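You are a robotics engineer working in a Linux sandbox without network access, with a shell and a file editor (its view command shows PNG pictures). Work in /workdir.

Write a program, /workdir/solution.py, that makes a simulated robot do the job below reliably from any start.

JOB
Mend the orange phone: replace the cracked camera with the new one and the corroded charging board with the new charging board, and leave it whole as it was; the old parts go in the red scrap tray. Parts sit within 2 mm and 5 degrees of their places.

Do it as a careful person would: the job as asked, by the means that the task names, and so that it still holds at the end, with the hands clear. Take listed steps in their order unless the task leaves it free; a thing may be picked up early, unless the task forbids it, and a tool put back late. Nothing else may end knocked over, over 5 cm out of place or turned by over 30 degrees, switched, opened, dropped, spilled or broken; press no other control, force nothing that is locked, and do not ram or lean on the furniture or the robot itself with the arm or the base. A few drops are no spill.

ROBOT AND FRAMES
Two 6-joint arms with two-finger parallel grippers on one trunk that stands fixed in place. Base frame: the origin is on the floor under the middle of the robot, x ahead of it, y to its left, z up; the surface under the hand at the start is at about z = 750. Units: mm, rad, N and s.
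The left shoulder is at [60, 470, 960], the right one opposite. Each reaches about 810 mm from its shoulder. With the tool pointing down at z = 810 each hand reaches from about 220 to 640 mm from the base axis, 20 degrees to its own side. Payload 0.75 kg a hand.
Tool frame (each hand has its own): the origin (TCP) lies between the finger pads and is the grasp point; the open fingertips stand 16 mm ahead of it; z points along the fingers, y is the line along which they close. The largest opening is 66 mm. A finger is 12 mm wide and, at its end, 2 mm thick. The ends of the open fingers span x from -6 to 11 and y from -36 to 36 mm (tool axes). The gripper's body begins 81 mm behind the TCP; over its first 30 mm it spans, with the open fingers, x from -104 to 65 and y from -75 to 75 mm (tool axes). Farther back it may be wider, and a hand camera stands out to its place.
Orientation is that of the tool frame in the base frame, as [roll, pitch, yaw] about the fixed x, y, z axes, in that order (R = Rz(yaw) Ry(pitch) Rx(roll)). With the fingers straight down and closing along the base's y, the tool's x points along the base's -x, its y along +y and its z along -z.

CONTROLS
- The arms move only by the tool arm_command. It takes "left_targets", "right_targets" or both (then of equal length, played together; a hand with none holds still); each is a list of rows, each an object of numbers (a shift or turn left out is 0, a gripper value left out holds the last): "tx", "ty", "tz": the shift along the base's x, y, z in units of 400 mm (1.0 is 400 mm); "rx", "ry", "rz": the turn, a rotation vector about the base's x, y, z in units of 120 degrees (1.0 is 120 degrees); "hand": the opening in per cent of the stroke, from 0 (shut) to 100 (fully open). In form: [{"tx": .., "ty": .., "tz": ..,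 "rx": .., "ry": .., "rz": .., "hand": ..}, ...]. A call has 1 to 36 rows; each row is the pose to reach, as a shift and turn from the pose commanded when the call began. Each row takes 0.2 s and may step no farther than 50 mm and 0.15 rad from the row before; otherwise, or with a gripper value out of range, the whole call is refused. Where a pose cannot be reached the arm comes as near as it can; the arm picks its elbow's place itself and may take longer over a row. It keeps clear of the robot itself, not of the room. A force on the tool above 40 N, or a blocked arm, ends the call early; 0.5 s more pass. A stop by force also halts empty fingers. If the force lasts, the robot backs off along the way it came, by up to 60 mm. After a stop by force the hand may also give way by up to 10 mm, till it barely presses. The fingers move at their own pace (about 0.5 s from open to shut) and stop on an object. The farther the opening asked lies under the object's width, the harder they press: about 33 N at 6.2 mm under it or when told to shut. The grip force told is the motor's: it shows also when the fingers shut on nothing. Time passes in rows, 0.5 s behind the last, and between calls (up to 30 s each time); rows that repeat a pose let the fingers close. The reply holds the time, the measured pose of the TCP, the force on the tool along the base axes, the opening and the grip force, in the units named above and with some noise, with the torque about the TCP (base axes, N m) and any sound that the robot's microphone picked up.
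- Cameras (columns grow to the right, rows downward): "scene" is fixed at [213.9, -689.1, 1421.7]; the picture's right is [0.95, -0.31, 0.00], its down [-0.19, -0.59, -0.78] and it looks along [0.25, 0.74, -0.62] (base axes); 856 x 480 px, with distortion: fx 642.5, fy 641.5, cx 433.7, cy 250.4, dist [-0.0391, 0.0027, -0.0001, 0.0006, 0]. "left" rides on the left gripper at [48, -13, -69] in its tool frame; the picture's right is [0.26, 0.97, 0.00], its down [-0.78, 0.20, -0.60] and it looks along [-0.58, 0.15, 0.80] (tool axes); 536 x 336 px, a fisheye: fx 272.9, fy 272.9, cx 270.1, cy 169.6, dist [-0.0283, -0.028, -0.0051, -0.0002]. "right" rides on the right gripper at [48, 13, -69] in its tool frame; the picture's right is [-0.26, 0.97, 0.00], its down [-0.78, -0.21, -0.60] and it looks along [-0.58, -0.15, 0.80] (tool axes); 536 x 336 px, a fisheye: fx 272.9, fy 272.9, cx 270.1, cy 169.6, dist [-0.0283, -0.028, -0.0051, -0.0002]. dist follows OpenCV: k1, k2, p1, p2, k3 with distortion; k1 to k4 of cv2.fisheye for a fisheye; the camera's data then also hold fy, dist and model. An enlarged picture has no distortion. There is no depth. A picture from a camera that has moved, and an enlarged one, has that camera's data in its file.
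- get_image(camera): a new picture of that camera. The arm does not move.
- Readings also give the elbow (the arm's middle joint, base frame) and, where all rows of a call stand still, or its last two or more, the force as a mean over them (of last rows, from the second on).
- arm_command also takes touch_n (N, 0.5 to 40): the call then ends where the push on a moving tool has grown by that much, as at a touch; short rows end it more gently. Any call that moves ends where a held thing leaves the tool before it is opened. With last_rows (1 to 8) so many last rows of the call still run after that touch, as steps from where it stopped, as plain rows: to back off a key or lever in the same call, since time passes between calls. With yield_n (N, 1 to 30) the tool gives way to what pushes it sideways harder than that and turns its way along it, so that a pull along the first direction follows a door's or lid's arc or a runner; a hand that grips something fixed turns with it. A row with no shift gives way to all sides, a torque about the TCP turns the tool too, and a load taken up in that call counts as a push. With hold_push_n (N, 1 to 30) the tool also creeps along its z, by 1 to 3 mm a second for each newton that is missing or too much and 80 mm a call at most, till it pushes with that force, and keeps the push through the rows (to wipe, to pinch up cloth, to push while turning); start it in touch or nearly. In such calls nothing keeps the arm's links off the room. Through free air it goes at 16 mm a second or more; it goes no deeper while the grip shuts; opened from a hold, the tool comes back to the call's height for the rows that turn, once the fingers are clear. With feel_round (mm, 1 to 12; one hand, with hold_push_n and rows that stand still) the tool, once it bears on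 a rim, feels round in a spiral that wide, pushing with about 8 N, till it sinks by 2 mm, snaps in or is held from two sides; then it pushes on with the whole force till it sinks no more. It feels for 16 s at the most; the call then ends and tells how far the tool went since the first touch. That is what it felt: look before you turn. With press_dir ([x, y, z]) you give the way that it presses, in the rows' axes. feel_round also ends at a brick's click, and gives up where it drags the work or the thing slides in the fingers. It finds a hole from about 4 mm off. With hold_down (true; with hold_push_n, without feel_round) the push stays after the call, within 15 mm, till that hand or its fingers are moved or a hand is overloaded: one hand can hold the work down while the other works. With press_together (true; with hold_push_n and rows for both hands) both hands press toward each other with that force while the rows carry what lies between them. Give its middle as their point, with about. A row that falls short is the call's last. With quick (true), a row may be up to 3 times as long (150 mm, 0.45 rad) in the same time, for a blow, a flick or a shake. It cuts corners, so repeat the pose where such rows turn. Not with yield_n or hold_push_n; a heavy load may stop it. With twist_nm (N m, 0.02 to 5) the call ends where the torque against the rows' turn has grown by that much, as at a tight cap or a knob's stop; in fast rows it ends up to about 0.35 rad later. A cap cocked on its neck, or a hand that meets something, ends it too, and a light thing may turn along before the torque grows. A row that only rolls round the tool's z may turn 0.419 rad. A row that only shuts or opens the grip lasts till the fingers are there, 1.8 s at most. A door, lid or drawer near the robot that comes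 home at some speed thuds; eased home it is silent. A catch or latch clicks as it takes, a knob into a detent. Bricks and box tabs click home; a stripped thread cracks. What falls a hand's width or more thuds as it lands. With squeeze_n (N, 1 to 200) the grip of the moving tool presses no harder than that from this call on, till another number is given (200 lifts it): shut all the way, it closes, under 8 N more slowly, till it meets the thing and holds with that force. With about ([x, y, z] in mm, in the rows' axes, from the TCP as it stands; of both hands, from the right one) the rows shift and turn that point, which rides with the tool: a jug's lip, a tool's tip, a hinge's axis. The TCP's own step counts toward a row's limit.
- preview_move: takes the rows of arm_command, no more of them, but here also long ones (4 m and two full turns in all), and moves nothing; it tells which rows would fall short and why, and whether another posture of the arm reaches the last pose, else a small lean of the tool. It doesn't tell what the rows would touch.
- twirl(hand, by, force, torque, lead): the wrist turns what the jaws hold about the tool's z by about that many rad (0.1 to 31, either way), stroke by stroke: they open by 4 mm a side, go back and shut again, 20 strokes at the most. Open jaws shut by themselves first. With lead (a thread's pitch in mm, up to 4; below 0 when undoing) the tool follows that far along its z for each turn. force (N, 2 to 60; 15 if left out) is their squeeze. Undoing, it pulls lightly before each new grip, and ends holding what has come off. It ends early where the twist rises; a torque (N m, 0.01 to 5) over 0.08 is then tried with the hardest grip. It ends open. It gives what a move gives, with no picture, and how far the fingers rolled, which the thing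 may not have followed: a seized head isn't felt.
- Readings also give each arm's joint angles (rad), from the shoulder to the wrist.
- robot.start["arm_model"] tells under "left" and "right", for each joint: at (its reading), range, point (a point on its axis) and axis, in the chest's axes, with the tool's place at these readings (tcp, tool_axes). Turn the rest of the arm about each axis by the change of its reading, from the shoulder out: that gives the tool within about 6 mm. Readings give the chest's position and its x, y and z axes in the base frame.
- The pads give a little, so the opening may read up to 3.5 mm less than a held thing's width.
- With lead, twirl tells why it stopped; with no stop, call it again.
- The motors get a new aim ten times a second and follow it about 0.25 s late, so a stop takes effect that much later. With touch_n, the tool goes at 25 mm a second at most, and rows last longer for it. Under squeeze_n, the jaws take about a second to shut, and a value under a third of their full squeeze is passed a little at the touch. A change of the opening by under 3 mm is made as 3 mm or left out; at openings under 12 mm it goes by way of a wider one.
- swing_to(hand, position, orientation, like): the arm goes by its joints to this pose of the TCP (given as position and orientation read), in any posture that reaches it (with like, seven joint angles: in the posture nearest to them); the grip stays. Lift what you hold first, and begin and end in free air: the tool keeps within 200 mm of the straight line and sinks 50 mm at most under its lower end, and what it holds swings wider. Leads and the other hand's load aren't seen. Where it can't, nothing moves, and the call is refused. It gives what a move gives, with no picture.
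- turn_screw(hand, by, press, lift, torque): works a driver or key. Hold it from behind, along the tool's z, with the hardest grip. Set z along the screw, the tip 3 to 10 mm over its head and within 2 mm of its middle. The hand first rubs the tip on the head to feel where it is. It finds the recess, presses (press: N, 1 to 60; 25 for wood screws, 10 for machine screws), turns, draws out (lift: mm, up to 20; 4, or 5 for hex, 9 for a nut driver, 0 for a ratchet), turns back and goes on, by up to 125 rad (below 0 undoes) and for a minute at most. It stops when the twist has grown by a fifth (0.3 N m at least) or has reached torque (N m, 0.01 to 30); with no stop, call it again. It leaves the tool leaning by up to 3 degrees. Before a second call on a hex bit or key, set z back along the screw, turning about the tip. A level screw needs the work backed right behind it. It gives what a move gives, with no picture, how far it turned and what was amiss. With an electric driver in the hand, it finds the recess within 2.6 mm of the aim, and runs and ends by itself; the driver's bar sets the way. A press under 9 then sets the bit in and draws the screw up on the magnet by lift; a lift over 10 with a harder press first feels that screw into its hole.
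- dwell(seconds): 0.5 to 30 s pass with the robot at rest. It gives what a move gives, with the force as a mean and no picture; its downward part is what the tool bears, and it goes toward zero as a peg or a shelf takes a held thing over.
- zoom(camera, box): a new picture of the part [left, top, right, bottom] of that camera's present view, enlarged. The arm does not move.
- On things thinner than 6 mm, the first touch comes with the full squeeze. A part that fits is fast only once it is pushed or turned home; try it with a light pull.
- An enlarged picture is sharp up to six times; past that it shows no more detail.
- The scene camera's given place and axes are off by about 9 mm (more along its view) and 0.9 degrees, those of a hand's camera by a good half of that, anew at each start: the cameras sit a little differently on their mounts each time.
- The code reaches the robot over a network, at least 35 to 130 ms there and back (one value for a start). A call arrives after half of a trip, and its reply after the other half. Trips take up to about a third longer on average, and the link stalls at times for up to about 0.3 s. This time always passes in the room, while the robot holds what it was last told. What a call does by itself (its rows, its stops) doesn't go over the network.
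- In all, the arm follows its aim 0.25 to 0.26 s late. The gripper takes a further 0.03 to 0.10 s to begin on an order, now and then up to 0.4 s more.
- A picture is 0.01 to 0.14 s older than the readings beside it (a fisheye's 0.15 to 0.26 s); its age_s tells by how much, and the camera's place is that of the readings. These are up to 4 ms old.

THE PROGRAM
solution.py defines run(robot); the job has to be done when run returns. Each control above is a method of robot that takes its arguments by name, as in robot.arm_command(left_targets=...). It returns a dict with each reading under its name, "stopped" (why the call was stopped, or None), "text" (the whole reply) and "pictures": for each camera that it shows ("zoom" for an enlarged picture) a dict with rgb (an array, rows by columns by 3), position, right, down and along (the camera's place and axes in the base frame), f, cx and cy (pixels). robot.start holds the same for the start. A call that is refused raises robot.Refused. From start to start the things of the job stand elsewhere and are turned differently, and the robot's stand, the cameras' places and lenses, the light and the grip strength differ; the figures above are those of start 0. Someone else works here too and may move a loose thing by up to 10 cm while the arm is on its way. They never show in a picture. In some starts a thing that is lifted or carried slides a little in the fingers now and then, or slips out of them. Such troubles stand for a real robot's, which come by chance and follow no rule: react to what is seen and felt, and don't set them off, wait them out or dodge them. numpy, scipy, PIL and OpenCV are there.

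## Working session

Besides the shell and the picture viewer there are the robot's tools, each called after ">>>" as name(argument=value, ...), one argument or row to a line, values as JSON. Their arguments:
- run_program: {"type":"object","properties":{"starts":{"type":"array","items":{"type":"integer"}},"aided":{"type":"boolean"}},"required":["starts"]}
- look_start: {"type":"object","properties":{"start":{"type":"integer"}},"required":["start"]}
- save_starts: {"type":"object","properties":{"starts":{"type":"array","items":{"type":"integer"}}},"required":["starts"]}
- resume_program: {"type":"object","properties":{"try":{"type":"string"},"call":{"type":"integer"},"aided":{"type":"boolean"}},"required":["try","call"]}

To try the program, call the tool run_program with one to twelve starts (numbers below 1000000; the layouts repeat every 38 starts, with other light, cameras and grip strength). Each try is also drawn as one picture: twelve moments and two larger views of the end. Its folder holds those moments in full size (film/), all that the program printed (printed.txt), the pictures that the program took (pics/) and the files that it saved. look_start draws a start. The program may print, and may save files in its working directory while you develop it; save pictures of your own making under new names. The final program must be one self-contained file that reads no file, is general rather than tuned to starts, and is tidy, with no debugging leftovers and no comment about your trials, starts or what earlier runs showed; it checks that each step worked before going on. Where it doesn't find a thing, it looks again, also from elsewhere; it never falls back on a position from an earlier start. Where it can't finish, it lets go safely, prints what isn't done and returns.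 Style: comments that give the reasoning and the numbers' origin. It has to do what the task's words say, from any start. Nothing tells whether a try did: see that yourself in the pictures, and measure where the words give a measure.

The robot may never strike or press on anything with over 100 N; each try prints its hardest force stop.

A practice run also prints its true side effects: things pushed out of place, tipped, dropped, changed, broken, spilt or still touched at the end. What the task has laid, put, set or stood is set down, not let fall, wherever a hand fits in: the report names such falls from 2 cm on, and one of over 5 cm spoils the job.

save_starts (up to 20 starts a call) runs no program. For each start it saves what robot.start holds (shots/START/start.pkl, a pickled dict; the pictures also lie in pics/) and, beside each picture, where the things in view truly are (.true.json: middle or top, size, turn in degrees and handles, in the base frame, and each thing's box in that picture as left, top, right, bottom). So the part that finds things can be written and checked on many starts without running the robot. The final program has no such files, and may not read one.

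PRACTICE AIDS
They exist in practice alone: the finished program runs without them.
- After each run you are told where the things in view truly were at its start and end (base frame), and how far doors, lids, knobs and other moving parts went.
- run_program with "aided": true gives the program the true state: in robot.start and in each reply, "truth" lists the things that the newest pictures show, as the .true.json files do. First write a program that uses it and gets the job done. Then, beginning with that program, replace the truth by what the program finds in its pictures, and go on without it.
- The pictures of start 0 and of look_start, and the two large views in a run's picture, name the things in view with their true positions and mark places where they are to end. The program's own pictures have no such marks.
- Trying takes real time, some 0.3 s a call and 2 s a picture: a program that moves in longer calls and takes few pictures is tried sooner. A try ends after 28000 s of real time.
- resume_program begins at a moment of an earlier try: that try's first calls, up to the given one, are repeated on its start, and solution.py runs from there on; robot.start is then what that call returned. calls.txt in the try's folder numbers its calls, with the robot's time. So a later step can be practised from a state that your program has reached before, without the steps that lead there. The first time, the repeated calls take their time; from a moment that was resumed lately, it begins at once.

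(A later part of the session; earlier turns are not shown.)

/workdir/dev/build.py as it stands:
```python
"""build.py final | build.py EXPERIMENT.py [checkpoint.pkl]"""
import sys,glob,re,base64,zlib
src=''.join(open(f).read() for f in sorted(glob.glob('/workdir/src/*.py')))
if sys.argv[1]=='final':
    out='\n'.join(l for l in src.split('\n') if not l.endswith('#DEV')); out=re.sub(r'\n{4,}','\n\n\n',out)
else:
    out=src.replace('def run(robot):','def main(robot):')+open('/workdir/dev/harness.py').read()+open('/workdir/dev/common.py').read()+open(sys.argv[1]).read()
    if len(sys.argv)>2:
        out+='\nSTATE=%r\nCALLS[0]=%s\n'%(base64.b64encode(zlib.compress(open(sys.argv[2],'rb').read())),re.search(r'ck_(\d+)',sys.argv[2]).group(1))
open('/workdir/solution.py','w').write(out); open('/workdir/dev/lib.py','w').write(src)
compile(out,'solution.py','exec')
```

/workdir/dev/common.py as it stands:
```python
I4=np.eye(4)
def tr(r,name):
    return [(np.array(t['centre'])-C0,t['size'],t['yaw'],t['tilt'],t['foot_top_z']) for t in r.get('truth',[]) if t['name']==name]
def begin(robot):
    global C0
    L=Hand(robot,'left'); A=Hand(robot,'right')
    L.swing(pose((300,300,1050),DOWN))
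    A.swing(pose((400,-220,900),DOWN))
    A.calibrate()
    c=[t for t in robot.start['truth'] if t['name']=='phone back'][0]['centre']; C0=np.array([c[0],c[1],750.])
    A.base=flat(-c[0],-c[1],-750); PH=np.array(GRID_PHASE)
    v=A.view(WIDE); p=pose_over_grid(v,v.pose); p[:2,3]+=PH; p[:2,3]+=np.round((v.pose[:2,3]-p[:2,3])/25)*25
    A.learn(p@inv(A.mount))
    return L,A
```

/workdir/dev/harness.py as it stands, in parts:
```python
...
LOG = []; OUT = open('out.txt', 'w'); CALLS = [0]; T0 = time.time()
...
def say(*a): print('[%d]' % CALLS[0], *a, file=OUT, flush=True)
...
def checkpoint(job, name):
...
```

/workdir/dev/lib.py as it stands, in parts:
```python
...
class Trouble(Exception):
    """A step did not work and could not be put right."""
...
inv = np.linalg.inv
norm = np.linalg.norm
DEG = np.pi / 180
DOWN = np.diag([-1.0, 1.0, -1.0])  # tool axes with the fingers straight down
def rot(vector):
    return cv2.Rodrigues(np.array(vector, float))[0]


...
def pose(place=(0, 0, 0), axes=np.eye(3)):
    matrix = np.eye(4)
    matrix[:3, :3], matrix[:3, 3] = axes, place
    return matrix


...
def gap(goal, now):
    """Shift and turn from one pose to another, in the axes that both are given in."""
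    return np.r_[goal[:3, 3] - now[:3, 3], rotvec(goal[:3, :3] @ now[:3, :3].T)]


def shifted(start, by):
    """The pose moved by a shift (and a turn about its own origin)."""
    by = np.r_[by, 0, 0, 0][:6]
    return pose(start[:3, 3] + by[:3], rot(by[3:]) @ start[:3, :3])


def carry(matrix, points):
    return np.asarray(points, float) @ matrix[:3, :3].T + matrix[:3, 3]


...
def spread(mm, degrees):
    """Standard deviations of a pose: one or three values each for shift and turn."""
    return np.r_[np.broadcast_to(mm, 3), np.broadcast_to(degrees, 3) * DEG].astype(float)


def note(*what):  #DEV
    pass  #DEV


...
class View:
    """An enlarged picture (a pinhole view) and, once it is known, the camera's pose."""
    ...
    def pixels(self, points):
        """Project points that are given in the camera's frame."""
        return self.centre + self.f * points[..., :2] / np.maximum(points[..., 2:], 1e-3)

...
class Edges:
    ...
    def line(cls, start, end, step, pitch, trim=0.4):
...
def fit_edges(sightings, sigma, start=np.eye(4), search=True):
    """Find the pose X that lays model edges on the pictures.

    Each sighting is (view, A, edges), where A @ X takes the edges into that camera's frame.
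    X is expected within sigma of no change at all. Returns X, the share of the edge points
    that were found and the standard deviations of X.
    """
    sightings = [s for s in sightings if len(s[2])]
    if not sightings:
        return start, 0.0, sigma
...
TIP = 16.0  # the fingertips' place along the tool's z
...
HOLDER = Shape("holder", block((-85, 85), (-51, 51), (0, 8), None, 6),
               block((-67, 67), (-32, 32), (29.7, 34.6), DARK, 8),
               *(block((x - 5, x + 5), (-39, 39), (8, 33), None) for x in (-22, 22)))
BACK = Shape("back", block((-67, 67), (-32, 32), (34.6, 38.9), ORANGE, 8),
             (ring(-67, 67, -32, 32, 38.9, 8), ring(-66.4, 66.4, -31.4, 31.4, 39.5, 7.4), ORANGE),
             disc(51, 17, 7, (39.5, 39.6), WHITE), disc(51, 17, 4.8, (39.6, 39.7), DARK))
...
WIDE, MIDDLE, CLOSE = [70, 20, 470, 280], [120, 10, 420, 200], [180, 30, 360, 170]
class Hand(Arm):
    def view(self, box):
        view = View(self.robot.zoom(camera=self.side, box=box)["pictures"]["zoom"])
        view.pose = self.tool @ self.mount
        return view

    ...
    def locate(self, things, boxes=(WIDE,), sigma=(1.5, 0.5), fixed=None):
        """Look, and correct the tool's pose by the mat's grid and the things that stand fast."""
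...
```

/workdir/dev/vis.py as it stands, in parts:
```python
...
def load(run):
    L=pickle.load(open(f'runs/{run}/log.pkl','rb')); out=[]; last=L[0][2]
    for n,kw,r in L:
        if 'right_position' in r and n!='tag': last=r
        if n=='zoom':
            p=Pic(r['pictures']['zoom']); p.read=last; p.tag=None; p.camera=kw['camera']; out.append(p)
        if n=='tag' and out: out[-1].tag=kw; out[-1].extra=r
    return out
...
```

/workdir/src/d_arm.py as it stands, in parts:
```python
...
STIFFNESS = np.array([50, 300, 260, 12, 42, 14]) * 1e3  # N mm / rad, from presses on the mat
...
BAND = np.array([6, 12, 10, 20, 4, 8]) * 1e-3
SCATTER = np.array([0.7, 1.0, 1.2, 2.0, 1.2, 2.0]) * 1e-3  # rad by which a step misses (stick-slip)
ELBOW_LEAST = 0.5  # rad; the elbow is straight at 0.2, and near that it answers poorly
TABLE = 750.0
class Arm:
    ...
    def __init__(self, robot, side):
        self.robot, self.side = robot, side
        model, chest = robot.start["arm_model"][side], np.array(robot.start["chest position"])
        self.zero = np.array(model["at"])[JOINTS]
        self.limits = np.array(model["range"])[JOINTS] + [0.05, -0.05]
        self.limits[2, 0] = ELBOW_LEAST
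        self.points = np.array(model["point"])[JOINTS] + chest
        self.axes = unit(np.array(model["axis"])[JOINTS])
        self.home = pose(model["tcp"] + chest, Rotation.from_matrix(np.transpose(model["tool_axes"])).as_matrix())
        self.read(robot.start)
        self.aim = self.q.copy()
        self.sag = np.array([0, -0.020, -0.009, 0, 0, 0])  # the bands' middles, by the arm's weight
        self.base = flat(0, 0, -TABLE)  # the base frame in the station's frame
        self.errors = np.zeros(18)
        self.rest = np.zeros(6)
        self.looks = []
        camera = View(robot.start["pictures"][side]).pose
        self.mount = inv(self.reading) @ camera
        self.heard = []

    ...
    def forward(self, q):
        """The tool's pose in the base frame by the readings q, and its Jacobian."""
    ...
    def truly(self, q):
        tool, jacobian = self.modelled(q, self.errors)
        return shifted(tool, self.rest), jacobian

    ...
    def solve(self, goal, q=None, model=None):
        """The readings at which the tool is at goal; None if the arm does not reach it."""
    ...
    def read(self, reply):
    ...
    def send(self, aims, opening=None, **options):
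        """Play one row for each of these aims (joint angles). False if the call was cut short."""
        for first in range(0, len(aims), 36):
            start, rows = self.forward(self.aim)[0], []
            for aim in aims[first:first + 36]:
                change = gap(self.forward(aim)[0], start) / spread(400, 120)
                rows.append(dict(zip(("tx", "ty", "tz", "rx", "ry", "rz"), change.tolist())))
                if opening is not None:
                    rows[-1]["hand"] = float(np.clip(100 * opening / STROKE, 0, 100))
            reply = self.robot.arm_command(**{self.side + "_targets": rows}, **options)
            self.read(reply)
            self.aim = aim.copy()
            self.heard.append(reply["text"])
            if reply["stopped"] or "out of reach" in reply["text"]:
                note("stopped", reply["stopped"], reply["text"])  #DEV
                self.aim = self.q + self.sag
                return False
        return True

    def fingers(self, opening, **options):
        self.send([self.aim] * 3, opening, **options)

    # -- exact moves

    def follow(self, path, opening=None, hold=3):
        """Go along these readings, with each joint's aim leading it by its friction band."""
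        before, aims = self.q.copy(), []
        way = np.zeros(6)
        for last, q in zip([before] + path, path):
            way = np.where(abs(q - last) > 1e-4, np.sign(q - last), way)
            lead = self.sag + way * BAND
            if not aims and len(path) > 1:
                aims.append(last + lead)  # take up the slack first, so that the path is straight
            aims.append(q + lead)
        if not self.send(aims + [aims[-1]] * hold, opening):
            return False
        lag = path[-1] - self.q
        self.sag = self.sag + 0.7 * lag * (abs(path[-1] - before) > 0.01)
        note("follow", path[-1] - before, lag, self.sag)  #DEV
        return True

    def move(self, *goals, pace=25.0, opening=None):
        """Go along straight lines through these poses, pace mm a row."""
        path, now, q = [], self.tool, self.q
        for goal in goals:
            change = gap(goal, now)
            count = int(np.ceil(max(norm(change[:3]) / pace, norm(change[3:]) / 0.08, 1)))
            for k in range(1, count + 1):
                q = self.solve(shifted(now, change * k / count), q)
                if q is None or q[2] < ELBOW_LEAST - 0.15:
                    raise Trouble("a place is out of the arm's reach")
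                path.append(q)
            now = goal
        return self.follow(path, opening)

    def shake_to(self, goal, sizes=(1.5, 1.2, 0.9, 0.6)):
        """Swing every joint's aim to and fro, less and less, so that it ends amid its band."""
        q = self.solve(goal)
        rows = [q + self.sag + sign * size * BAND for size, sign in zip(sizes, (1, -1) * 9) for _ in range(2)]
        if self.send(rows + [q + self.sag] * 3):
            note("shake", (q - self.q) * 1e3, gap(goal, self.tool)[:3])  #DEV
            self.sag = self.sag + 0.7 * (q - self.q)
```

```bash
cd /workdir; cat runs/008_start0/out.txt | cut -c1-120;  cat runs/008_start1/out.txt | cut -c1-85
```

```text
[8] mount [ 40.16  12.71 -70.73] [-0.32 -0.19  0.22] 0.9166666666666666 [0.14 0.19 0.12] [0.1  0.12 0.06]
[12] mid [ 2.  -0.6  0.4 23.4 -0.1  1.3] [-3.73  3.9   0.17] [-8.1 -9.2  0.4]
[13] mid [ 1.  -2.   2.6 22.7 -3.1  1.4] [-3.24  3.52  0.27] [-8.4 -8.8  1. ]
[14] mid [-0.6  0.1  2.3 25.  -0.9 -4. ] [-3.37  2.78 -0.75] [-9.4 -8.2  1.7]
[15] mid [-0.   0.7 -1.2 25.7  1.3 -3.4] [-3.26  3.48 -0.07] [-8.1 -8.1  0.6]
[16] mid [ 0.7 -0.4  0.7 21.9  1.  -1.4] [-3.32  3.   -0.01] [-8.7 -8.6  0.4]
[17] mid [-1.2 -3.7  7.  27.5 -3.6 -7.5] [-3.79  2.58 -0.08] [-8.  -8.4  1.9]
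[18]   hold [-1.1 -3.1  5.5 27.4 -2.7 -7.3] [-3.69  2.78  0.02] [-8.2 -8.   1.5]
[19]   hold [-0.7 -2.3  4.1 27.4 -2.1 -6.8] [-3.68  3.08  0.01] [-7.3 -7.1  1.5]
[20] mid [ 1.7  1.1 -2.6 27.3 -2.3  0.6] [-3.27  5.11  0.1 ] [-4.9 -5.8  0.7]
[21]   hold [ 2.5  1.7 -3.4 25.5  2.1  2.2] [-3.83  4.69  0.03] [-7.8 -8.8  0.6]
[22]   hold [ 2.5  2.2 -4.6 26.3  2.3 -0. ] [-3.74  4.99  0.12] [-7.2 -7.4  0.6]
[23] fast [ 4.2  6.2 -9.4 25.7  0.8  0.9] [-3.34  6.42 -0.68] [-1.4 -1.9  0.8]
[24] fast [ 2.6 -3.5  1.4 23.3  3.3  0.2] [-4.4   3.69  1.37] [-8.  -8.7  0.9]
[25] fast [ 2.8 -1.   2.7 21.9 -0.6  0.5] [-4.22  3.61 -0.31] [-9.4 -8.2  1.6]
[26] fast [  3.6  -8.2  15.1  22.4 -12.9   0.4] [-4.96  3.66 -0.01] [-8.3 -7.7  0.9]
[27] fast [  1.9  -7.4  15.3  26.9 -12.3  -0.8] [-5.1   3.43 -0.47] [-3.1 -3.8  1.4]
[28] fast [ 2.2 -4.5  8.  23.6 -5.1  0.1] [-4.45  3.42  0.07] [-9.3 -7.6  0.4]
[29]   hold [ 2.3 -3.8  6.6 23.6 -4.5  0.3] [-4.34  3.62  0.07] [-8.1 -8.6 -0.1]
[30]   hold [ 2.5 -2.7  4.2 23.5 -3.2  0.6] [-4.14  3.92  0.17] [-7.2 -6.5  0.3]
[31] fast [ 4.1  0.7  0.3 22.6 -0.7  1.6] [-4.41  4.61 -0.52] [-8.6 -9.7  0.5]
[32]   hold [ 4.3  1.  -0.1 22.6 -0.5  1.8] [-4.41  4.72 -0.52] [-8.  -7.9  0.7]
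[33]   hold [ 4.5  2.1 -2.6 22.6  0.8  2.1] [-4.21  5.01 -0.43] [-7.5 -7.3  0.9]
[34] slow [-1.3 -0.5 -1.8 24.2  1.8 -4.1] [-2.45  2.99  0.75] [-1.5 -2.6  1.3]
[35] slow [ 0.3 -0.2 -2.4 25.5  3.   2.1] [-3.24  3.68  0.73] [-6.  -6.4  1.7]
[36] slow [-1.5  3.8 -7.4 25.4  7.1 -1.3] [-2.44  3.15  0.04] [-8.6 -8.6  0.2]
[37] slow [ 0.5  1.6 -5.9 27.2  0.7 -0.3] [-2.57  4.9   0.8 ] [ 0.  -0.2  0.7]
[38] slow [ 0.  -2.2  0.9 23.7 -6.  -0.1] [-2.18  4.04  0.85] [-3.9 -3.3  1.3]
[39] slow [ 0.7 -1.  -0.3 22.  -1.8  0.4] [-2.64  3.62  0.58] [-4.1 -4.8  0.9]
[40]   hold [ 0.8 -0.8 -0.7 22.  -1.6  0.5] [-2.64  3.72  0.58] [-3.9 -4.1  1.6]
[41]   hold [ 1.2  0.2 -1.9 22.  -1.5  1. ] [-2.64  4.02  0.38] [-4.4 -4.6  0.7]
[42] slow [ 0.9 -1.1  1.3 24.2 -1.1 -0.1] [-3.45  3.6   0.15] [-6.8 -7.   0.4]
[43]   hold [ 1.  -0.8  0.8 24.2 -0.9  0. ] [-3.45  3.7   0.15] [-6.  -6.9  1.6]
[44]   hold [ 0.9 -1.   1.3 25.8 -2.5 -0.7] [-3.47  4.    0.13] [-5.6 -5.7  1.3]
[45] short [ 2.3 -1.4  2.8 22.7 -4.1  3.6] [-3.64  4.02 -0.13] [-4.2 -4.7  0.9]
[46] short [ 0.1  3.1 -5.1 24.   3.9 -0.5] [-2.84  3.58 -0.24] [-8.  -7.8  0.3]
[47] short [ 0.2 -0.7  3.  23.6 -3.7 -3.8] [-3.17  3.21 -0.54] [-6.5 -7.7  1.7]
[48] short [ 0.2  1.4 -3.5 25.  -0.9 -0. ] [-2.47  4.2   0.23] [-2.9 -3.2  1. ]
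[49] short [ 0.1 -2.6  0.2 24.   2.7  2.4] [-3.33  3.08  1.26] [-4.6 -5.8  2. ]
[50] short [-0.4 -1.6  0.6 26.6 -1.9 -2.2] [-2.98  3.69  0.62] [-4.5 -5.3  1.9]
[51]   hold [-0.3 -1.2  0.3 26.6 -1.9 -2.1] [-2.98  3.8   0.52] [-2.8 -4.4  1.2]
[52]   hold [ 0.1 -0.9 -0.  26.6 -2.  -1.7] [-3.08  4.    0.42] [-4.  -3.6  0.3]
[53] short [ 0.9 -1.3 -0.1 22.5  1.7  2.6] [-3.32  3.3   0.68] [-8.5 -8.6  1. ]
[54]   hold [ 0.2 -1.5  0.3 24.9  1.   0.1] [-3.34  3.39  0.65] [-8.1 -7.6  1.3]
[55]   hold [ 0.7 -0.4 -2.1 24.8  2.3  0.7] [-3.24  3.79  0.74] [-7.  -8.3  0.8]
[55] real time 81
[8] mount [ 55.02  13.16 -74.12] [-0.04  0.39 -0.77] 0.9888888888888889 [0.19 0.23 0.
[12] mid [ 2.2  1.9 -8.2  4.5  5.1  0.8] [-0.34  2.3   1.31] [-8.7 -6.5  0.7]
[13] mid [ -0.3   7.5 -15.8   5.8  10.1   3. ] [0.77 1.83 0.52] [-11.1  -8.7   0.6]
[14] mid [-1.3  3.3 -7.3  5.1  6.4 -2.8] [0.19 0.52 0.32] [-9.6 -7.2  1.3]
[15] mid [-2.3 -2.   1.3  6.1 -0.4 -2.2] [ 0.01 -0.08  0.72] [-8.7 -8.   0.5]
[16] mid [-3.4  2.3 -5.   7.5  3.2 -5.7] [0.71 0.04 0.23] [-9.4 -8.2 -0.1]
[17] mid [ -1.7   5.8 -11.9   8.8   8.   -2.4] [0.48 1.33 0.33] [-9.7 -8.   0.8]
[18]   hold [ -1.7   6.2 -13.    8.8   8.8  -2.3] [0.58 1.43 0.43] [-9.2 -8.1  0.3]
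[19]   hold [ -1.2   6.9 -14.4   8.8   9.4  -1.9] [0.58 1.73 0.43] [-7.9 -7.2  0.9]
[20] mid [-1.   0.4 -0.3  5.1  2.4 -1.5] [-0.6   0.1  -0.08] [-9.9 -8.7  1.1]
[21]   hold [-0.8  1.1 -1.8  5.1  3.1 -1.3] [-0.5   0.3  -0.08] [-10.   -8.3   1.2]
[22]   hold [-0.6  1.2 -2.3  5.9  2.8 -2.4] [-0.51  0.6   0.03] [-8.  -6.9  0.3]
[23] fast [  3.3   9.9 -20.3   5.8  12.2   1.6] [0.03 3.71 0.52] [-10.1  -8.5   0.2]
[24] fast [  2.8   7.  -17.   10.3  10.5  -0.2] [-0.57  4.    1.14] [-10.3  -8.6   1.
[25] fast [ 3.5  0.8 -1.8  5.2  2.  -0.1] [-1.74  2.27  0.12] [-10.1  -7.4   0.6]
[26] fast [ 5.   0.3 -2.9  7.4  3.1  0.7] [-2.36  3.36  0.73] [-9.6 -7.8  1. ]
[27] fast [ 3.   4.6  0.2  8.9 -2.8 -1.8] [-2.04  2.56 -2.46] [-9.9 -8.   0.6]
[28] fast [ 0.6  2.3 -2.2  8.9  1.9 -6.1] [-1.22  1.59 -0.56] [-8.9 -8.7  1.2]
[29]   hold [ 0.7  2.4 -2.8  8.9  2.3 -6. ] [-1.22  1.69 -0.46] [-9.7 -7.5  0.5]
[30]   hold [ 0.8  3.5 -4.8  8.8  3.2 -2.9] [-1.03  1.89 -0.46] [-8.  -6.1  0.7]
[31] fast [  1.   12.3 -19.2  10.4   7.5  -0.1] [ 0.54  3.62 -1.07] [-10.7  -8.5   0.
[32]   hold [  1.1  12.8 -20.3  10.4   8.   -0. ] [ 0.64  3.72 -1.07] [-10.   -7.8   
[33]   hold [  1.1  14.  -22.4  10.3   9.    0.1] [ 0.84  3.93 -1.07] [-8.8 -6.2  0.4
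[34] slow [ -2.4   6.9 -12.6  11.1   7.   -1.8] [ 0.69  1.54 -0.06] [-9.9 -7.8  0.2]
[35] slow [-1.6  0.1  0.2  8.6 -6.2 -1.4] [ 0.5   1.32 -0.08] [-9.2 -7.9  1.9]
[36] slow [ 0.2  1.8 -6.9  3.6  6.   1.1] [-0.02  1.01  1.01] [-8.  -7.1  1. ]
[37] slow [  0.3   6.8 -12.7  14.9   5.2   2.8] [-0.35  3.51  0.05] [-10.7  -7.3   0.
[38] slow [ -0.1   4.  -10.7  10.9  10.8   2.7] [-0.83  1.91  0.95] [-9.8 -8.4  0.4]
[39] slow [ 1.9  1.8 -4.1  7.4  2.7 -0.4] [-1.13  2.19  0.23] [-8.2 -7.5  0.6]
[40]   hold [ 2.4  1.2 -2.9  6.   0.6  0.5] [-1.04  2.28  0.22] [-8.4 -6.7  1.4]
[41]   hold [ 2.7  2.2 -4.8  6.   1.5  0.9] [-0.94  2.58  0.22] [-7.6 -6.9  0.9]
[42] slow [-0.3  3.3 -4.7  6.5  5.4 -2.3] [-0.71  0.8  -0.37] [-9.5 -7.5  1. ]
[43]   hold [-0.1  4.  -6.2  6.5  6.1 -2.1] [-0.62  1.   -0.37] [-8.9 -7.8  1.4]
[44]   hold [ 0.4  3.2 -5.   5.8  3.5 -0.4] [-0.52  1.3  -0.28] [-7.9 -7.   0.3]
[45] short [-0.3  2.8 -3.1  8.8  2.2 -1. ] [-0.82  1.3  -0.56] [-6.8 -5.8  1.8]
[46] short [-4.1  3.9 -4.5  8.8  2.5 -1.8] [ 0.61 -0.17 -0.76] [-6.5 -6.   1.2]
[47] short [-0.9 -0.6  2.1  6.  -2.7  1.2] [-0.4   0.5  -0.28] [-10.4  -9.1  -0.4]
[48] short [-0.6  0.6  1.8  9.5  0.3  0.4] [-1.4   0.79 -0.76] [-9.3 -7.6 -0.1]
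[49] short [ 0.5  0.7 -4.8  5.8  5.8  2.8] [-0.72  1.2   1.02] [-4.9 -4.5  2.2]
[50] short [ 0.9  0.1 -3.9  3.9  0.5  4.7] [0.08 1.6  1.11] [-5.4 -4.9  2.4]
[51]   hold [ 1.1  0.4 -4.3  3.9  0.5  4.9] [0.08 1.7  1.01] [-5.8 -4.7  1.9]
[52]   hold [ 1.5  1.4 -5.4  3.8  0.6  5.3] [0.07 2.   0.81] [-4.3 -3.9  2.8]
[53] short [-0.8  1.4 -0.2  4.5 -1.  -2.2] [-0.2   0.4  -0.68] [-4.  -3.8  0.4]
[54]   hold [-1.2  0.6  1.3  6.1 -3.  -3.1] [-0.2   0.5  -0.68] [-5.  -4.7  1.7]
[55]   hold [-0.6  1.   0.6  6.1 -2.7 -2.5] [-0.31  0.8  -0.68] [-4.  -3.3  0.2]
[55] real time 83
```

```bash
cd /workdir; python3 - <<'E'
s=open('/workdir/src/d_arm.py').read()
a=s.index("    # -- exact moves")
s=s[:a]+'''    # -- exact moves

    def lead(self, way):
        """How far the aims must lie from the joints for these to move this way (-1, 0 or 1 each)."""
        return self.slack[:6] + way * self.slack[6:]

    def follow(self, path, opening=None, free=True):
        """Go along these readings, with each joint's aim leading it by its friction band."""
        before, aims = self.q.copy(), []
        way, run = np.zeros(6), np.zeros(6)
        for last, q in zip([before] + path, path):
            step = np.where(abs(q - last) > 1e-4, q - last, 0)
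            run = np.where(step * run < 0, 0, run) + step
            way = np.sign(run)
            if not aims and len(path) > 1:
                aims.append(last + self.lead(way))  # take up the slack first, so that the path is straight
            aims.append(q + self.lead(way))
        if not self.send(aims + [aims[-1]] * 2, opening):
            return False
        self.doubt[:6, :6] += np.diag((SAG_DRIFT * abs(path[-1] - before).max()) ** 2)
        if free:  # a Kalman step on the bands, from the joints that have surely moved
            moved = abs(run) > 0.006
            to_joints = inv(self.forward(self.q)[1])[moved] * SCATTER
            seen = np.c_[np.eye(6), np.diag(way)][moved]
            gain = self.doubt @ seen.T @ inv(seen @ self.doubt @ seen.T + to_joints @ to_joints.T + 2e-6 * np.eye(moved.sum()))
            self.slack = self.slack + gain @ (path[-1] - self.q)[moved]
            self.doubt = self.doubt - gain @ seen @ self.doubt
        note("follow", path[-1] - before, path[-1] - self.q, self.slack)  #DEV
        return True

    def path(self, goals, pace):
        path, now, q = [], self.tool, self.q
        for goal in goals:
            change = gap(goal, now)
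            count = int(np.ceil(max(norm(change[:3]) / pace, norm(change[3:]) / 0.08, 1)))
            for k in range(1, count + 1):
                q = self.solve(shifted(now, change * k / count), q)
                if q is None or q[2] < ELBOW_LEAST - 0.15:
                    raise Trouble("a place is out of the arm's reach")
                path.append(q)
            now = goal
        return path

    def move(self, *goals, pace=25.0, opening=None, free=True):
        """Go along straight lines through these poses, pace mm a row."""
        return self.follow(self.path(goals, pace), opening, free)

    def settle(self, goal, within, tries=8):
        """Nudge the joints till the tool is within these bounds (mm, rad) of the goal.

        Every joint that is moved misses a little, so as few as will do are moved.
        """
        for attempt in range(tries + 1):
            tool, jacobian = self.truly(self.q)
            miss, jacobian = gap(goal, tool) / within, jacobian / within[:, None]
            if abs(miss).max() < 1 or attempt == tries:
                note("settle", attempt, miss * within)  #DEV
                return abs(miss).max() < 1
            scatter = inv(self.forward(self.q)[1]) * SCATTER
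            options = []
            for pattern in range(1, 64):
                chosen = [j for j in range(6) if pattern >> j & 1]
                step = np.zeros(6)
                step[chosen] = np.linalg.lstsq(jacobian[:, chosen], miss, rcond=None)[0]
                cost = norm(miss - jacobian @ step) ** 2 + norm(jacobian[:, chosen] @ scatter[chosen]) ** 2
                options.append((cost, pattern, step))
            if not self.follow([self.q + min(options)[2]]):
                return False

    def bear(self, force, point=(0, 0, 0), at=None, rows=4, opening=None):
        """Push with this force (N) through a point of the tool, by the joints' known stiffness."""
        q = self.q if at is None else at
        tool, jacobian = self.truly(q)
        torque = jacobian.T @ np.r_[force, np.cross(tool[:3, :3] @ point, force)]
        aim = q + torque / STIFFNESS + self.lead(np.clip(torque / STIFFNESS / self.slack[6:], -1, 1))
        return self.send([self.aim + (aim - self.aim) * min(1, k / rows) for k in range(1, rows + 3)], opening)
'''
s=s.replace("SCATTER = np.array([0.7, 1.0, 1.2, 2.0, 1.2, 2.0]) * 1e-3  # rad by which a step misses (stick-slip)\n","""SAG = np.array([0, -20, -9, 0, 0, 0]) * 1e-3  # the bands' middles, shifted by the arm's weight
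SAG_DRIFT = np.array([2, 20, 15, 10, 8, 2]) * 1e-3  # and their change with each rad of posture
SCATTER = spread(0.5, 0.1)  # by this much the same move ends elsewhere each time
""")
s=s.replace("        self.sag = np.array([0, -0.020, -0.009, 0, 0, 0])  # the bands' middles, by the arm's weight\n","""        self.slack = np.r_[SAG, BAND]
        self.doubt = np.diag(np.r_[SAG_DRIFT / 2, BAND / 3] ** 2)
""")
s=s.replace("self.aim = self.q + self.sag","self.aim = self.q + self.lead(0)")
s=s.replace("self.send([self.aim] * 3, opening, **options)","self.send([self.aim] * 3, opening, **options)")
open('/workdir/src/d_arm.py','w').write(s)
E
cat >> dev/common.py <<'E'
def at(x,y,z,lean=0,yaw=0,roll=0):
    """tool pose with the middle of the fingertips at x,y,z"""
    R=rot((0,0,yaw*DEG))@rot((0,-lean*DEG,0))@rot((roll*DEG,0,0))@DOWN
    return pose(np.array([x,y,z])-R@[3.1,0,TIP],R)
def tip(A): return carry(A.tool,[3.1,0,TIP])
def rep(A,tag=''): say(tag,'tip',tip(A),'rv',gap(A.tool,pose(axes=DOWN))[3:]/DEG,'F',A.force,'open',A.opening,A.grip)
TOL=spread((.6,.4,.8),(.8,.8,.6))
E
cat > dev/x2.py <<'E'
def experiment(robot):
    L,A=begin(robot)
    T=[(HOLDER,I4),(BACK,I4)]
    A.move(pose((-20,-40,120),DOWN)); A.locate(T,sigma=(6,1.5))
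    A.move(pose((0,0,95),DOWN)); A.locate(T,sigma=(3,1))
    A.move(at(0,0,50)); A.locate(T,sigma=(2,.7))
    A.move(at(0,0,43)); A.settle(at(0,0,43),TOL*2); A.locate(T,(WIDE,MIDDLE))
    for k in range(4):
        A.settle(at(0,0,42),TOL); rep(A,'above')
        A.move(at(0,0,35.8),pace=2,free=False); rep(A,'down')
        if tip(A)[2]<37.3: break
        A.move(at(0,0,43))
    A.locate(T,(WIDE,)); rep(A,'before grip')
    checkpoint(A,'around back')
    A.fingers(0); rep(A,'grip'); A.locate(T,(WIDE,))
    q=A.q.copy()
    for f in (3,6,9,12,16,20,25,30):
        A.bear(np.array([0,0,f]),at=q,rows=2); rep(A,'pull %d'%f)
        if tip(A)[2]>40: break
    A.view(WIDE)
    A.move(at(0,0,80),pace=10); rep(A,'up'); A.view(WIDE); say(tr(LOG[-1][2],'phone back'))
    A.move(at(0,-120,80),at(0,-120,20)); rep(A,'over'); A.locate([(HOLDER,I4)],sigma=(3,1)); 
    for z in (8,5,3,1,0):
        A.move(at(0,-120,z),pace=2,free=False); rep(A,'lower')
    A.fingers(66); A.move(at(0,-120,60)); A.view(WIDE); say(tr(LOG[-1][2],'phone back'))
    A.move(at(0,0,110)); A.locate([(HOLDER,I4)],sigma=(3,1)); say([(t['name'],np.array(t.get('centre',t.get('top')))-C0,t['size'],t.get('foot_top_z')) for t in LOG[-4][2]['truth']] if 0 else '')
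    checkpoint(A,'open')
    robot.get_image(camera='scene')
E
python3 dev/build.py dev/x2.py
```

```text
(no output)
```

>>> run_program(
  starts=[0,1],
  aided=true,
)

```text
start 0: the program ran to its end; ended at 63 s after 58 calls; force stops 0; side effects: none; picture: runs/009_start0/film.png
truly, at the start (base frame, mm): phone chassis middle [450.0, -94.0, 782.0], turned -90.0 degrees; new camera middle [401.0, 51.0, 764.0], turned -90.0 degrees; new charging board middle [339.0, 51.0, 763.0], turned -90.0 degrees; phone back middle [450.0, -94.0, 786.0], turned -90.0 degrees; red scrap tray top [520.0, 51.0, 754.0], turned -90.0 degrees; scrap tray middle [520.0, 51.0, 760.0], turned -90.0 degrees; cleaning caddy middle [450.0, 247.0, 761.0], turned -90.0 degrees; battery cell middle [325.0, -355.0, 763.0], turned -90.0 degrees; battery cell middle [325.0, -389.0, 763.0], turned -90.0 degrees; battery cell middle [325.0, -423.0, 763.0], turned -90.0 degrees; leaflet middle [707.0, -112.0, 883.0], turned -86.0 degrees; contact plate middle [440.0, -400.0, 762.0], turned -90.0 degrees; battery cell middle [325.0, -457.0, 763.0], turned -90.0 degrees
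truly, at the end (base frame, mm): phone chassis middle [450.0, -94.0, 782.0], turned -90.0 degrees; new camera middle [401.0, 51.0, 764.0], turned -90.0 degrees; new charging board middle [339.0, 51.0, 763.0], turned -90.0 degrees; mainboard cover middle [496.0, -94.0, 786.0], turned -90.0 degrees; speaker housing middle [399.0, -94.0, 787.0], turned -89.0 degrees; slim battery middle [445.0, -94.0, 786.0], turned -90.0 degrees; phone back middle [453.0, -213.0, 753.0], turned -89.0 degrees; cracked camera middle [501.0, -77.0, 786.0], turned -90.0 degrees; corroded charging board middle [428.0, -94.0, 785.0], turned -90.0 degrees; red scrap tray top [520.0, 51.0, 754.0], turned -90.0 degrees; scrap tray middle [520.0, 51.0, 760.0], turned -90.0 degrees; leaflet middle [707.0, -112.0, 883.0], turned -86.0 degrees; battery cell middle [325.0, -355.0, 763.0], turned -90.0 degrees; contact plate middle [440.0, -400.0, 762.0], turned -90.0 degrees; cleaning caddy middle [450.0, 247.0, 761.0], turned -90.0 degrees; battery cell middle [325.0, -389.0, 763.0], turned -90.0 degrees

start 1: the program ran to its end; ended at 51 s after 48 calls; force stops 0; side effects: none; picture: runs/009_start1/film.png
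truly, at the start (base frame, mm): phone chassis middle [500.0, -144.0, 782.0], turned -90.0 degrees; new camera middle [451.0, 1.0, 764.0], turned -90.0 degrees; new charging board middle [389.0, 1.0, 763.0], turned -90.0 degrees; phone back middle [500.0, -144.0, 786.0], turned -90.0 degrees; red scrap tray top [565.0, -16.0, 754.0], turned 78.0 degrees; cleaning caddy middle [500.0, 197.0, 761.0], turned -90.0 degrees; scrap tray middle [565.0, -16.0, 760.0], turned 78.0 degrees; battery cell middle [375.0, -405.0, 763.0], turned -90.0 degrees; battery cell middle [375.0, -439.0, 763.0], turned -90.0 degrees; battery cell middle [375.0, -473.0, 763.0], turned -90.0 degrees
truly, at the end (base frame, mm): phone chassis middle [500.0, -144.0, 782.0], turned -90.0 degrees; new camera middle [451.0, 1.0, 764.0], turned -90.0 degrees; new charging board middle [389.0, 1.0, 763.0], turned -90.0 degrees; mainboard cover middle [546.0, -144.0, 786.0], turned -90.0 degrees; speaker housing middle [449.0, -144.0, 787.0], turned -93.0 degrees; slim battery middle [495.0, -144.0, 786.0], turned -90.0 degrees; phone back middle [500.0, -264.0, 753.0], turned -90.0 degrees; cracked camera middle [551.0, -127.0, 786.0], turned -90.0 degrees; corroded charging board middle [478.0, -144.0, 785.0], turned -90.0 degrees; red scrap tray top [565.0, -16.0, 754.0], turned 78.0 degrees; scrap tray middle [565.0, -16.0, 760.0], turned 78.0 degrees; battery cell middle [375.0, -405.0, 763.0], turned -90.0 degrees; leaflet middle [829.0, -141.0, 883.0], turned -81.0 degrees; contact plate middle [490.0, -450.0, 762.0], turned -90.0 degrees; cell spacer middle [595.0, -450.0, 760.0], turned -90.0 degrees; battery cell middle [375.0, -439.0, 763.0], turned -90.0 degrees
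```

```bash
cd /workdir; cat runs/009_start0/out.txt | cut -c1-200;  grep -v located runs/009_start1/out.txt | cut -c1-200
```

```text
[8] mount [ 40.16  12.71 -70.72] [-0.32 -0.19  0.22] 0.9208333333333333 [0.14 0.19 0.11] [0.1  0.12 0.06]
[11] located [-23.2  -35.27 120.13] [-10.71  -1.35   0.38] [ 0.57  3.26 -1.35] 0.84 [0.37 0.29 0.12]
[11] located [-33.91 -36.62 120.5 ] [-0.03  0.04 -0.01] [-0.02  0.02 -0.01] 0.85 [0.16 0.28 0.12]
[13] located [-0.31 -0.65 95.24] [ 2.56 -2.54  1.2 ] [0.17 0.13 0.43] 0.69 [0.16 0.21 0.11]
[13] located [ 2.26 -3.19 96.44] [ 0.03 -0.01  0.01] [ 0.   -0.02  0.01] 0.72 [0.15 0.2  0.11]
[15] located [ 4.83 -3.1  64.73] [ 0.44 -0.91 -0.21] [ 0.11  0.15 -0.16] 0.81 [0.12 0.09 0.08]
[15] located [ 5.27 -4.01 64.52] [-0.  0. -0.] [-0.  0. -0.] 0.81 [0.12 0.09 0.08]
[16]       settle 0 [-1.    0.3   0.47] [-0.15  0.12  0.13]
[18] located [ 4.1  -0.3  58.53] [ 0.18 -0.13  0.17] [-0.01 -0.07 -0.1 ] 0.81 [0.08 0.04 0.05]
[26]       settle 8 [-0.65  0.06 -0.51] [-0.12 -0.22 -0.02]
[26] above tip [ 0.58 -0.03 42.52] rv [0.12 0.22 0.02] F [ 1.7  1.9 -0.9] open 66.0 0.0
[27] down tip [ 1.52 -2.47 38.7 ] rv [-0.36 -0.32  0.27] F [5.  3.5 9.3] open 65.4 0.0
[31]       settle 3 [ 0.5  -0.06  0.5 ] [ 0.03 -0.19 -0.06]
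[31] above tip [-0.55  0.05 41.51] rv [-0.03  0.19  0.06] F [10.9  9.4 -1.7] open 66.0 0.1
[32] down tip [ 0.01 -2.58 39.08] rv [-0.68 -0.1   0.26] F [-5.  -3.2  8.1] open 65.7 0.0
[35]       settle 2 [-0.44  0.39  0.28] [ 0.04  0.15 -0.12]
[35] above tip [ 0.49 -0.41 41.71] rv [-0.04 -0.15  0.12] F [-1.5 -1.1 -0.3] open 66.0 0.0
[36] down tip [-0.89 -1.04 33.94] rv [-0.33  0.14 -0.17] F [-4.1 -4.1  2.3] open 66.0 0.0
[37] located [ 2.25 -0.96 49.93] [1.14 0.49 1.04] [0.25 0.36 0.07] 0.77 [0.09 0.06 0.08]
[37] located [ 3.39 -0.47 50.97] [-0.01 -0.   -0.  ] [ 0.01  0.02 -0.  ] 0.77 [0.1  0.06 0.08]
[37] before grip tip [ 0.35 -0.49 34.95] rv [-0.07 -0.24 -0.1 ] F [-4.1 -4.1  2.3] open 66.0 0.0
[37] CHECKPOINT around back
[38] grip tip [-0.12  0.54 34.6 ] rv [ 0.3  -0.25 -0.16] F [8.2 6.8 5.8] open 62.7 33.0
[39] located [ 2.91  0.45 50.62] [-1.03 -0.56 -0.83] [-0.32 -0.31 -0.07] 0.76 [0.09 0.06 0.08]
[39] located [ 1.88 -0.11 49.79] [0.01 0.   0.  ] [-0.01 -0.02  0.01] 0.76 [0.09 0.06 0.08]
[40]    TEXT None ['heard: pop']
[40] pull 3 tip [-0.63 -0.01 35.44] rv [-0.36 -0.26  0.04] F [-0.8  0.8 -2.5] open 62.7 32.9
[41] pull 6 tip [ 0.6   0.57 37.62] rv [-0.35 -0.55  0.13] F [ 6.6  6.5 -4.7] open 62.7 33.2
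[42]    TEXT None ['heard: pop']
[42] pull 9 tip [ 1.65  2.77 41.87] rv [-0.08 -1.11  0.39] F [10.   9.5 -3.7] open 62.7 32.9
[44] up tip [-0.3  -0.63 77.79] rv [-0.42  0.22 -0.22] F [ 0.1  1.4 -4.9] open 62.7 32.8
[45] [(array([ 0.,  0., 80.]), [64.0, 134.0, 6.0], -89.0, 0, [827.0, 833.0])]
[46] over tip [   1.17 -123.56   20.84] rv [-0.59 -0.29  0.4 ] F [0.6 1.4 3.9] open 62.7 32.9
[47] located [   4.19 -123.37   36.86] [-1.96 -1.4   1.04] [-0.55  0.9  -1.16] 0.79 [0.18 0.43 0.21]
[47] located [   2.23 -124.77   37.9 ] [-0.05  0.04  0.02] [-0.04  0.04 -0.01] 0.82 [0.18 0.42 0.2 ]
[48] lower tip [   0.78 -117.72    7.94] rv [ 0.4  -0.22 -0.15] F [-8.6 -4.2  2.6] open 62.7 33.1
[49] lower tip [  -0.47 -120.02    3.03] rv [-0.23 -0.02  0.61] F [-2.6 -0.4  3. ] open 62.7 33.2
[50] lower tip [  -0.1  -118.43    2.22] rv [ 0.33 -0.18  0.05] F [ 6.8  3.  -0.6] open 62.7 32.7
[51] lower tip [   1.11 -118.76    1.55] rv [-0.06 -0.18 -0.07] F [-8.5 -4.9  3.7] open 62.7 33.2
[52] lower tip [   0.97 -118.64    0.81] rv [ 0.21 -0.18  0.17] F [-3.8 -1.5  5.9] open 62.7 33.0
[55] [(array([   3., -119.,    3.]), [64.0, 134.0, 6.0], -89.0, 0, [750.0, 756.0])]
[57] located [ -0.12   1.31 124.17] [-0.66 -0.47  0.62] [ 0.15 -0.04  0.14] 0.85 [0.53 0.71 0.26]
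[57] located [ -0.79   0.84 124.79] [-0.02 -0.07  0.  ] [ 0.02  0.01 -0.  ] 0.86 [0.53 0.71 0.26]
[57] 
[57] CHECKPOINT open
[58] real time 71
[8] mount [ 55.02  13.18 -74.12] [-0.05  0.39 -0.77] 0.9902777777777778 [0.19 0.23 0.17] [0.1  0.15 0.08]
[17]       settle 1 [-0.04 -0.25 -1.07] [ 0.05 -0.18  0.14]
[25]       settle 6 [ 0.38 -0.14  0.79] [-0.02 -0.12  0.02]
[25] above tip [-0.42  0.14 41.22] rv [ 0.02  0.12 -0.02] F [11.5  9.2 -1.8] open 66.0 0.0
[26] down tip [-0.96 -0.57 32.49] rv [-0.3   0.36 -0.21] F [-6.4 -4.4  3.2] open 66.0 0.0
[27] before grip tip [-1.05 -1.04 32.6 ] rv [-0.32  0.26 -0.24] F [-6.4 -4.4  3.2] open 66.0 0.0
[27] CHECKPOINT around back
[28]    TEXT None ['heard: pop']
[28] grip tip [-1.06  0.01 32.53] rv [-0.32  0.01 -0.23] F [-9.9 -6.6  2.7] open 63.1 26.7
[30] pull 3 tip [-1.33  0.07 32.51] rv [-0.2   0.15 -0.23] F [ 0.5  1.2 -5.8] open 63.1 26.9
[31]    TEXT None ['heard: pop']
[31] pull 6 tip [ 0.88  1.37 38.09] rv [-0.23 -0.55 -0.11] F [ 8.6  7.2 -3.7] open 62.9 26.4
[32] pull 9 tip [ 1.39  2.21 41.94] rv [-0.07 -0.96 -0.  ] F [10.   8.9 -4.1] open 62.9 26.6
[34] up tip [ 1.16  0.3  81.82] rv [-0.15  0.05 -0.12] F [ 0.6  1.  -4.2] open 62.9 26.7
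[35] [(array([ 4.,  2., 85.]), [64.0, 134.0, 6.0], -89.0, 0, [832.0, 839.0])]
[36] over tip [   1.32 -122.05   21.21] rv [ 0.19 -0.34 -0.17] F [0.8 0.1 2.8] open 62.9 26.8
[38] lower tip [  -0.93 -120.01    8.46] rv [-0.2   0.27  0.06] F [-8.8 -3.2  2.2] open 62.9 26.5
[39] lower tip [  -0.56 -119.7     4.75] rv [ 0.08 -0.02  0.08] F [1.1 0.9 3.3] open 62.9 26.9
[40] lower tip [   1.47 -119.34    3.06] rv [-0.04 -0.25  0.08] F [-8.5 -3.6  2.4] open 62.9 26.5
[41] lower tip [  -1.68 -120.28   -0.69] rv [-0.02  0.04  0.09] F [1.3 1.1 3. ] open 62.9 26.5
[42] lower tip [  -1.09 -119.89   -0.12] rv [ 0.1   0.26 -0.03] F [-8.7 -3.3  1.4] open 62.9 26.4
[45] [(array([   0., -120.,    3.]), [64.0, 134.0, 6.0], -90.0, 0, [750.0, 756.0])]
[47] 
[47] CHECKPOINT open
[48] real time 58
```

```bash
cd /workdir; cat > dev/off.py <<'E'
import sys,pickle; sys.path.insert(0,'/workdir/dev')
from lib import *
np.set_printoptions(precision=2,suppress=True,linewidth=200)
class Run:
    def __init__(s,name,first=0):
        s.L=pickle.load(open(f'/workdir/runs/{name}/log.pkl','rb')); s.views={}; s.replies={}; n=first
        for e in s.L:
            if e[0] in('fit','follow','settle','start'): continue
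            if e[0]=='view':
                if e[1] in s.views: v=s.views[e[1]]; v.pose=e[2]; v.known=True; v.extra=e[3:]
                continue
            n+=1; s.replies[n]=e
            for c,p in (e[2].get('pictures') or {}).items():
                v=View(dict(p,rgb=cv2.imdecode(np.frombuffer(p['rgb'],np.uint8),1))); v.call=n; v.known=False; v.truth=e[2].get('truth'); s.views[n]=v
def bgr(v): return np.ascontiguousarray(v.rgb[:,:,::-1])
def rect(v,x0,x1,y0,y1,z,k,ticks=5,gain=1):
    X,Y=np.meshgrid(np.arange(x0,x1,1/k),np.arange(y1,y0,-1/k)); uv=v.pixels(carry(inv(v.pose),np.stack([X,Y,np.full_like(X,z)],-1))).astype(np.float32)
    im=cv2.remap(bgr(v),uv[...,0],uv[...,1],cv2.INTER_CUBIC)
    if gain!=1: im=(255*(im/255)**(1/gain)).astype(np.uint8)
    if ticks:
        for x in np.arange(np.ceil(x0/ticks)*ticks,x1,ticks):
            u=int(round((x-x0)*k)); cv2.line(im,(u,0),(u,6),(0,255,255)); cv2.putText(im,'%g'%x,(u-8,16),0,.36,(0,255,255))
            for y in np.arange(np.ceil(y0/ticks)*ticks,y1,ticks): cv2.circle(im,(u,int(round((y1-y)*k))),1,(255,0,255),-1)
        for y in np.arange(np.ceil(y0/ticks)*ticks,y1,ticks):
            w=int(round((y1-y)*k)); cv2.line(im,(0,w),(6,w),(0,255,255)); cv2.putText(im,'%g'%y,(8,w+3),0,.36,(0,255,255))
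    cv2.putText(im,'#%s z=%g'%(v.call,z),(30,im.shape[0]-6),0,.45,(0,255,0))
    return im
def sheet(ims,cols,out='/workdir/pics/t.png',scale=1):
    h=max(i.shape[0] for i in ims); w=max(i.shape[1] for i in ims)
    ims=[cv2.copyMakeBorder(i,0,h-i.shape[0],0,w-i.shape[1],0) for i in ims]
    while len(ims)%cols: ims.append(np.zeros_like(ims[0]))
    im=np.vstack([np.hstack(ims[i:i+cols]) for i in range(0,len(ims),cols)])
    if scale!=1: im=cv2.resize(im,None,fx=scale,fy=scale,interpolation=cv2.INTER_AREA if scale<1 else cv2.INTER_CUBIC)
    cv2.imwrite(out,im)
def lab(v,gain=1):
    im=bgr(v)
    if gain!=1: im=(255*(im/255)**(1/gain)).astype(np.uint8)
    cv2.putText(im,'#%s'%v.call,(4,14),0,.5,(0,255,0)); return im
E
cat > dev/t.py <<'E'
from off import *
R=Run('009_start0'); S=Run('009_start1')
print([k for k in R.views],[k for k in S.views])
for t in R.views[57].truth: print(t)
sheet([lab(R.views[i]) for i in (39,43,57)]+[lab(S.views[i]) for i in (29,33,47)],3)
E
python3 dev/t.py
```

```text
[4, 5, 7, 8, 9, 11, 13, 15, 17, 18, 37, 39, 43, 45, 47, 55, 57, 58] [4, 5, 7, 8, 9, 11, 13, 15, 18, 19, 27, 29, 33, 35, 37, 45, 47, 48]
{'name': 'phone chassis', 'centre': [450.0, -94.0, 782.0], 'size': [64.0, 134.0, 5.0], 'yaw': -90.0, 'tilt': 0, 'foot_top_z': [780.0, 785.0]}
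{'name': 'new camera', 'centre': [401.0, 51.0, 764.0], 'size': [12.0, 12.0, 5.0], 'yaw': -90.0, 'tilt': 0, 'foot_top_z': [761.0, 766.0]}
{'name': 'new charging board', 'centre': [339.0, 51.0, 763.0], 'size': [48.0, 80.0, 4.0], 'yaw': -90.0, 'tilt': 0, 'foot_top_z': [761.0, 765.0]}
{'name': 'mainboard cover', 'centre': [496.0, -94.0, 786.0], 'size': [58.0, 36.0, 5.0], 'yaw': -90.0, 'tilt': 0, 'foot_top_z': [783.0, 788.0]}
{'name': 'speaker housing', 'centre': [399.0, -94.0, 787.0], 'size': [58.0, 26.0, 5.0], 'yaw': -89.0, 'tilt': 0, 'foot_top_z': [784.0, 790.0]}
{'name': 'slim battery', 'centre': [445.0, -94.0, 786.0], 'size': [54.0, 62.0, 5.0], 'yaw': -90.0, 'tilt': 0, 'foot_top_z': [784.0, 788.0]}
{'name': 'phone back', 'centre': [453.0, -213.0, 753.0], 'size': [64.0, 134.0, 6.0], 'yaw': -89.0, 'tilt': 0, 'foot_top_z': [750.0, 756.0]}
{'name': 'cracked camera', 'centre': [501.0, -77.0, 786.0], 'size': [12.0, 12.0, 5.0], 'yaw': -90.0, 'tilt': 0, 'foot_top_z': [783.0, 789.0]}
{'name': 'corroded charging board', 'centre': [428.0, -94.0, 785.0], 'size': [48.0, 80.0, 4.0], 'yaw': -90.0, 'tilt': 0, 'foot_top_z': [783.0, 787.0]}
{'name': 'red scrap tray', 'top': [520.0, 51.0, 754.0], 'size': [92.0, 116.0], 'yaw': -90.0}
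{'name': 'scrap tray', 'centre': [520.0, 51.0, 760.0], 'size': [100.0, 124.0, 20.0], 'yaw': -90.0, 'tilt': 0, 'foot_top_z': [750.0, 770.0]}
{'name': 'leaflet', 'centre': [707.0, -112.0, 883.0], 'size': [420.0, 193.0, 265.0], 'yaw': -86.0, 'tilt': 0, 'foot_top_z': [750.0, 1015.0]}
{'name': 'battery cell', 'centre': [325.0, -355.0, 763.0], 'size': [18.0, 18.0, 65.0], 'yaw': -90.0, 'tilt': 90, 'foot_top_z': [754.0, 773.0]}
{'name': 'contact plate', 'centre': [440.0, -400.0, 762.0], 'size': [69.0, 47.0, 2.0], 'yaw': -90.0, 'tilt': 0, 'foot_top_z': [761.0, 763.0]}
{'name': 'cleaning caddy', 'centre': [450.0, 247.0, 761.0], 'size': [196.0, 322.0, 22.0], 'yaw': -90.0, 'tilt': 0, 'foot_top_z': [750.0, 772.0]}
{'name': 'battery cell', 'centre': [325.0, -389.0, 763.0], 'size': [18.0, 18.0, 65.0], 'yaw': -90.0, 'tilt': 90, 'foot_top_z': [754.0, 773.0]}
```

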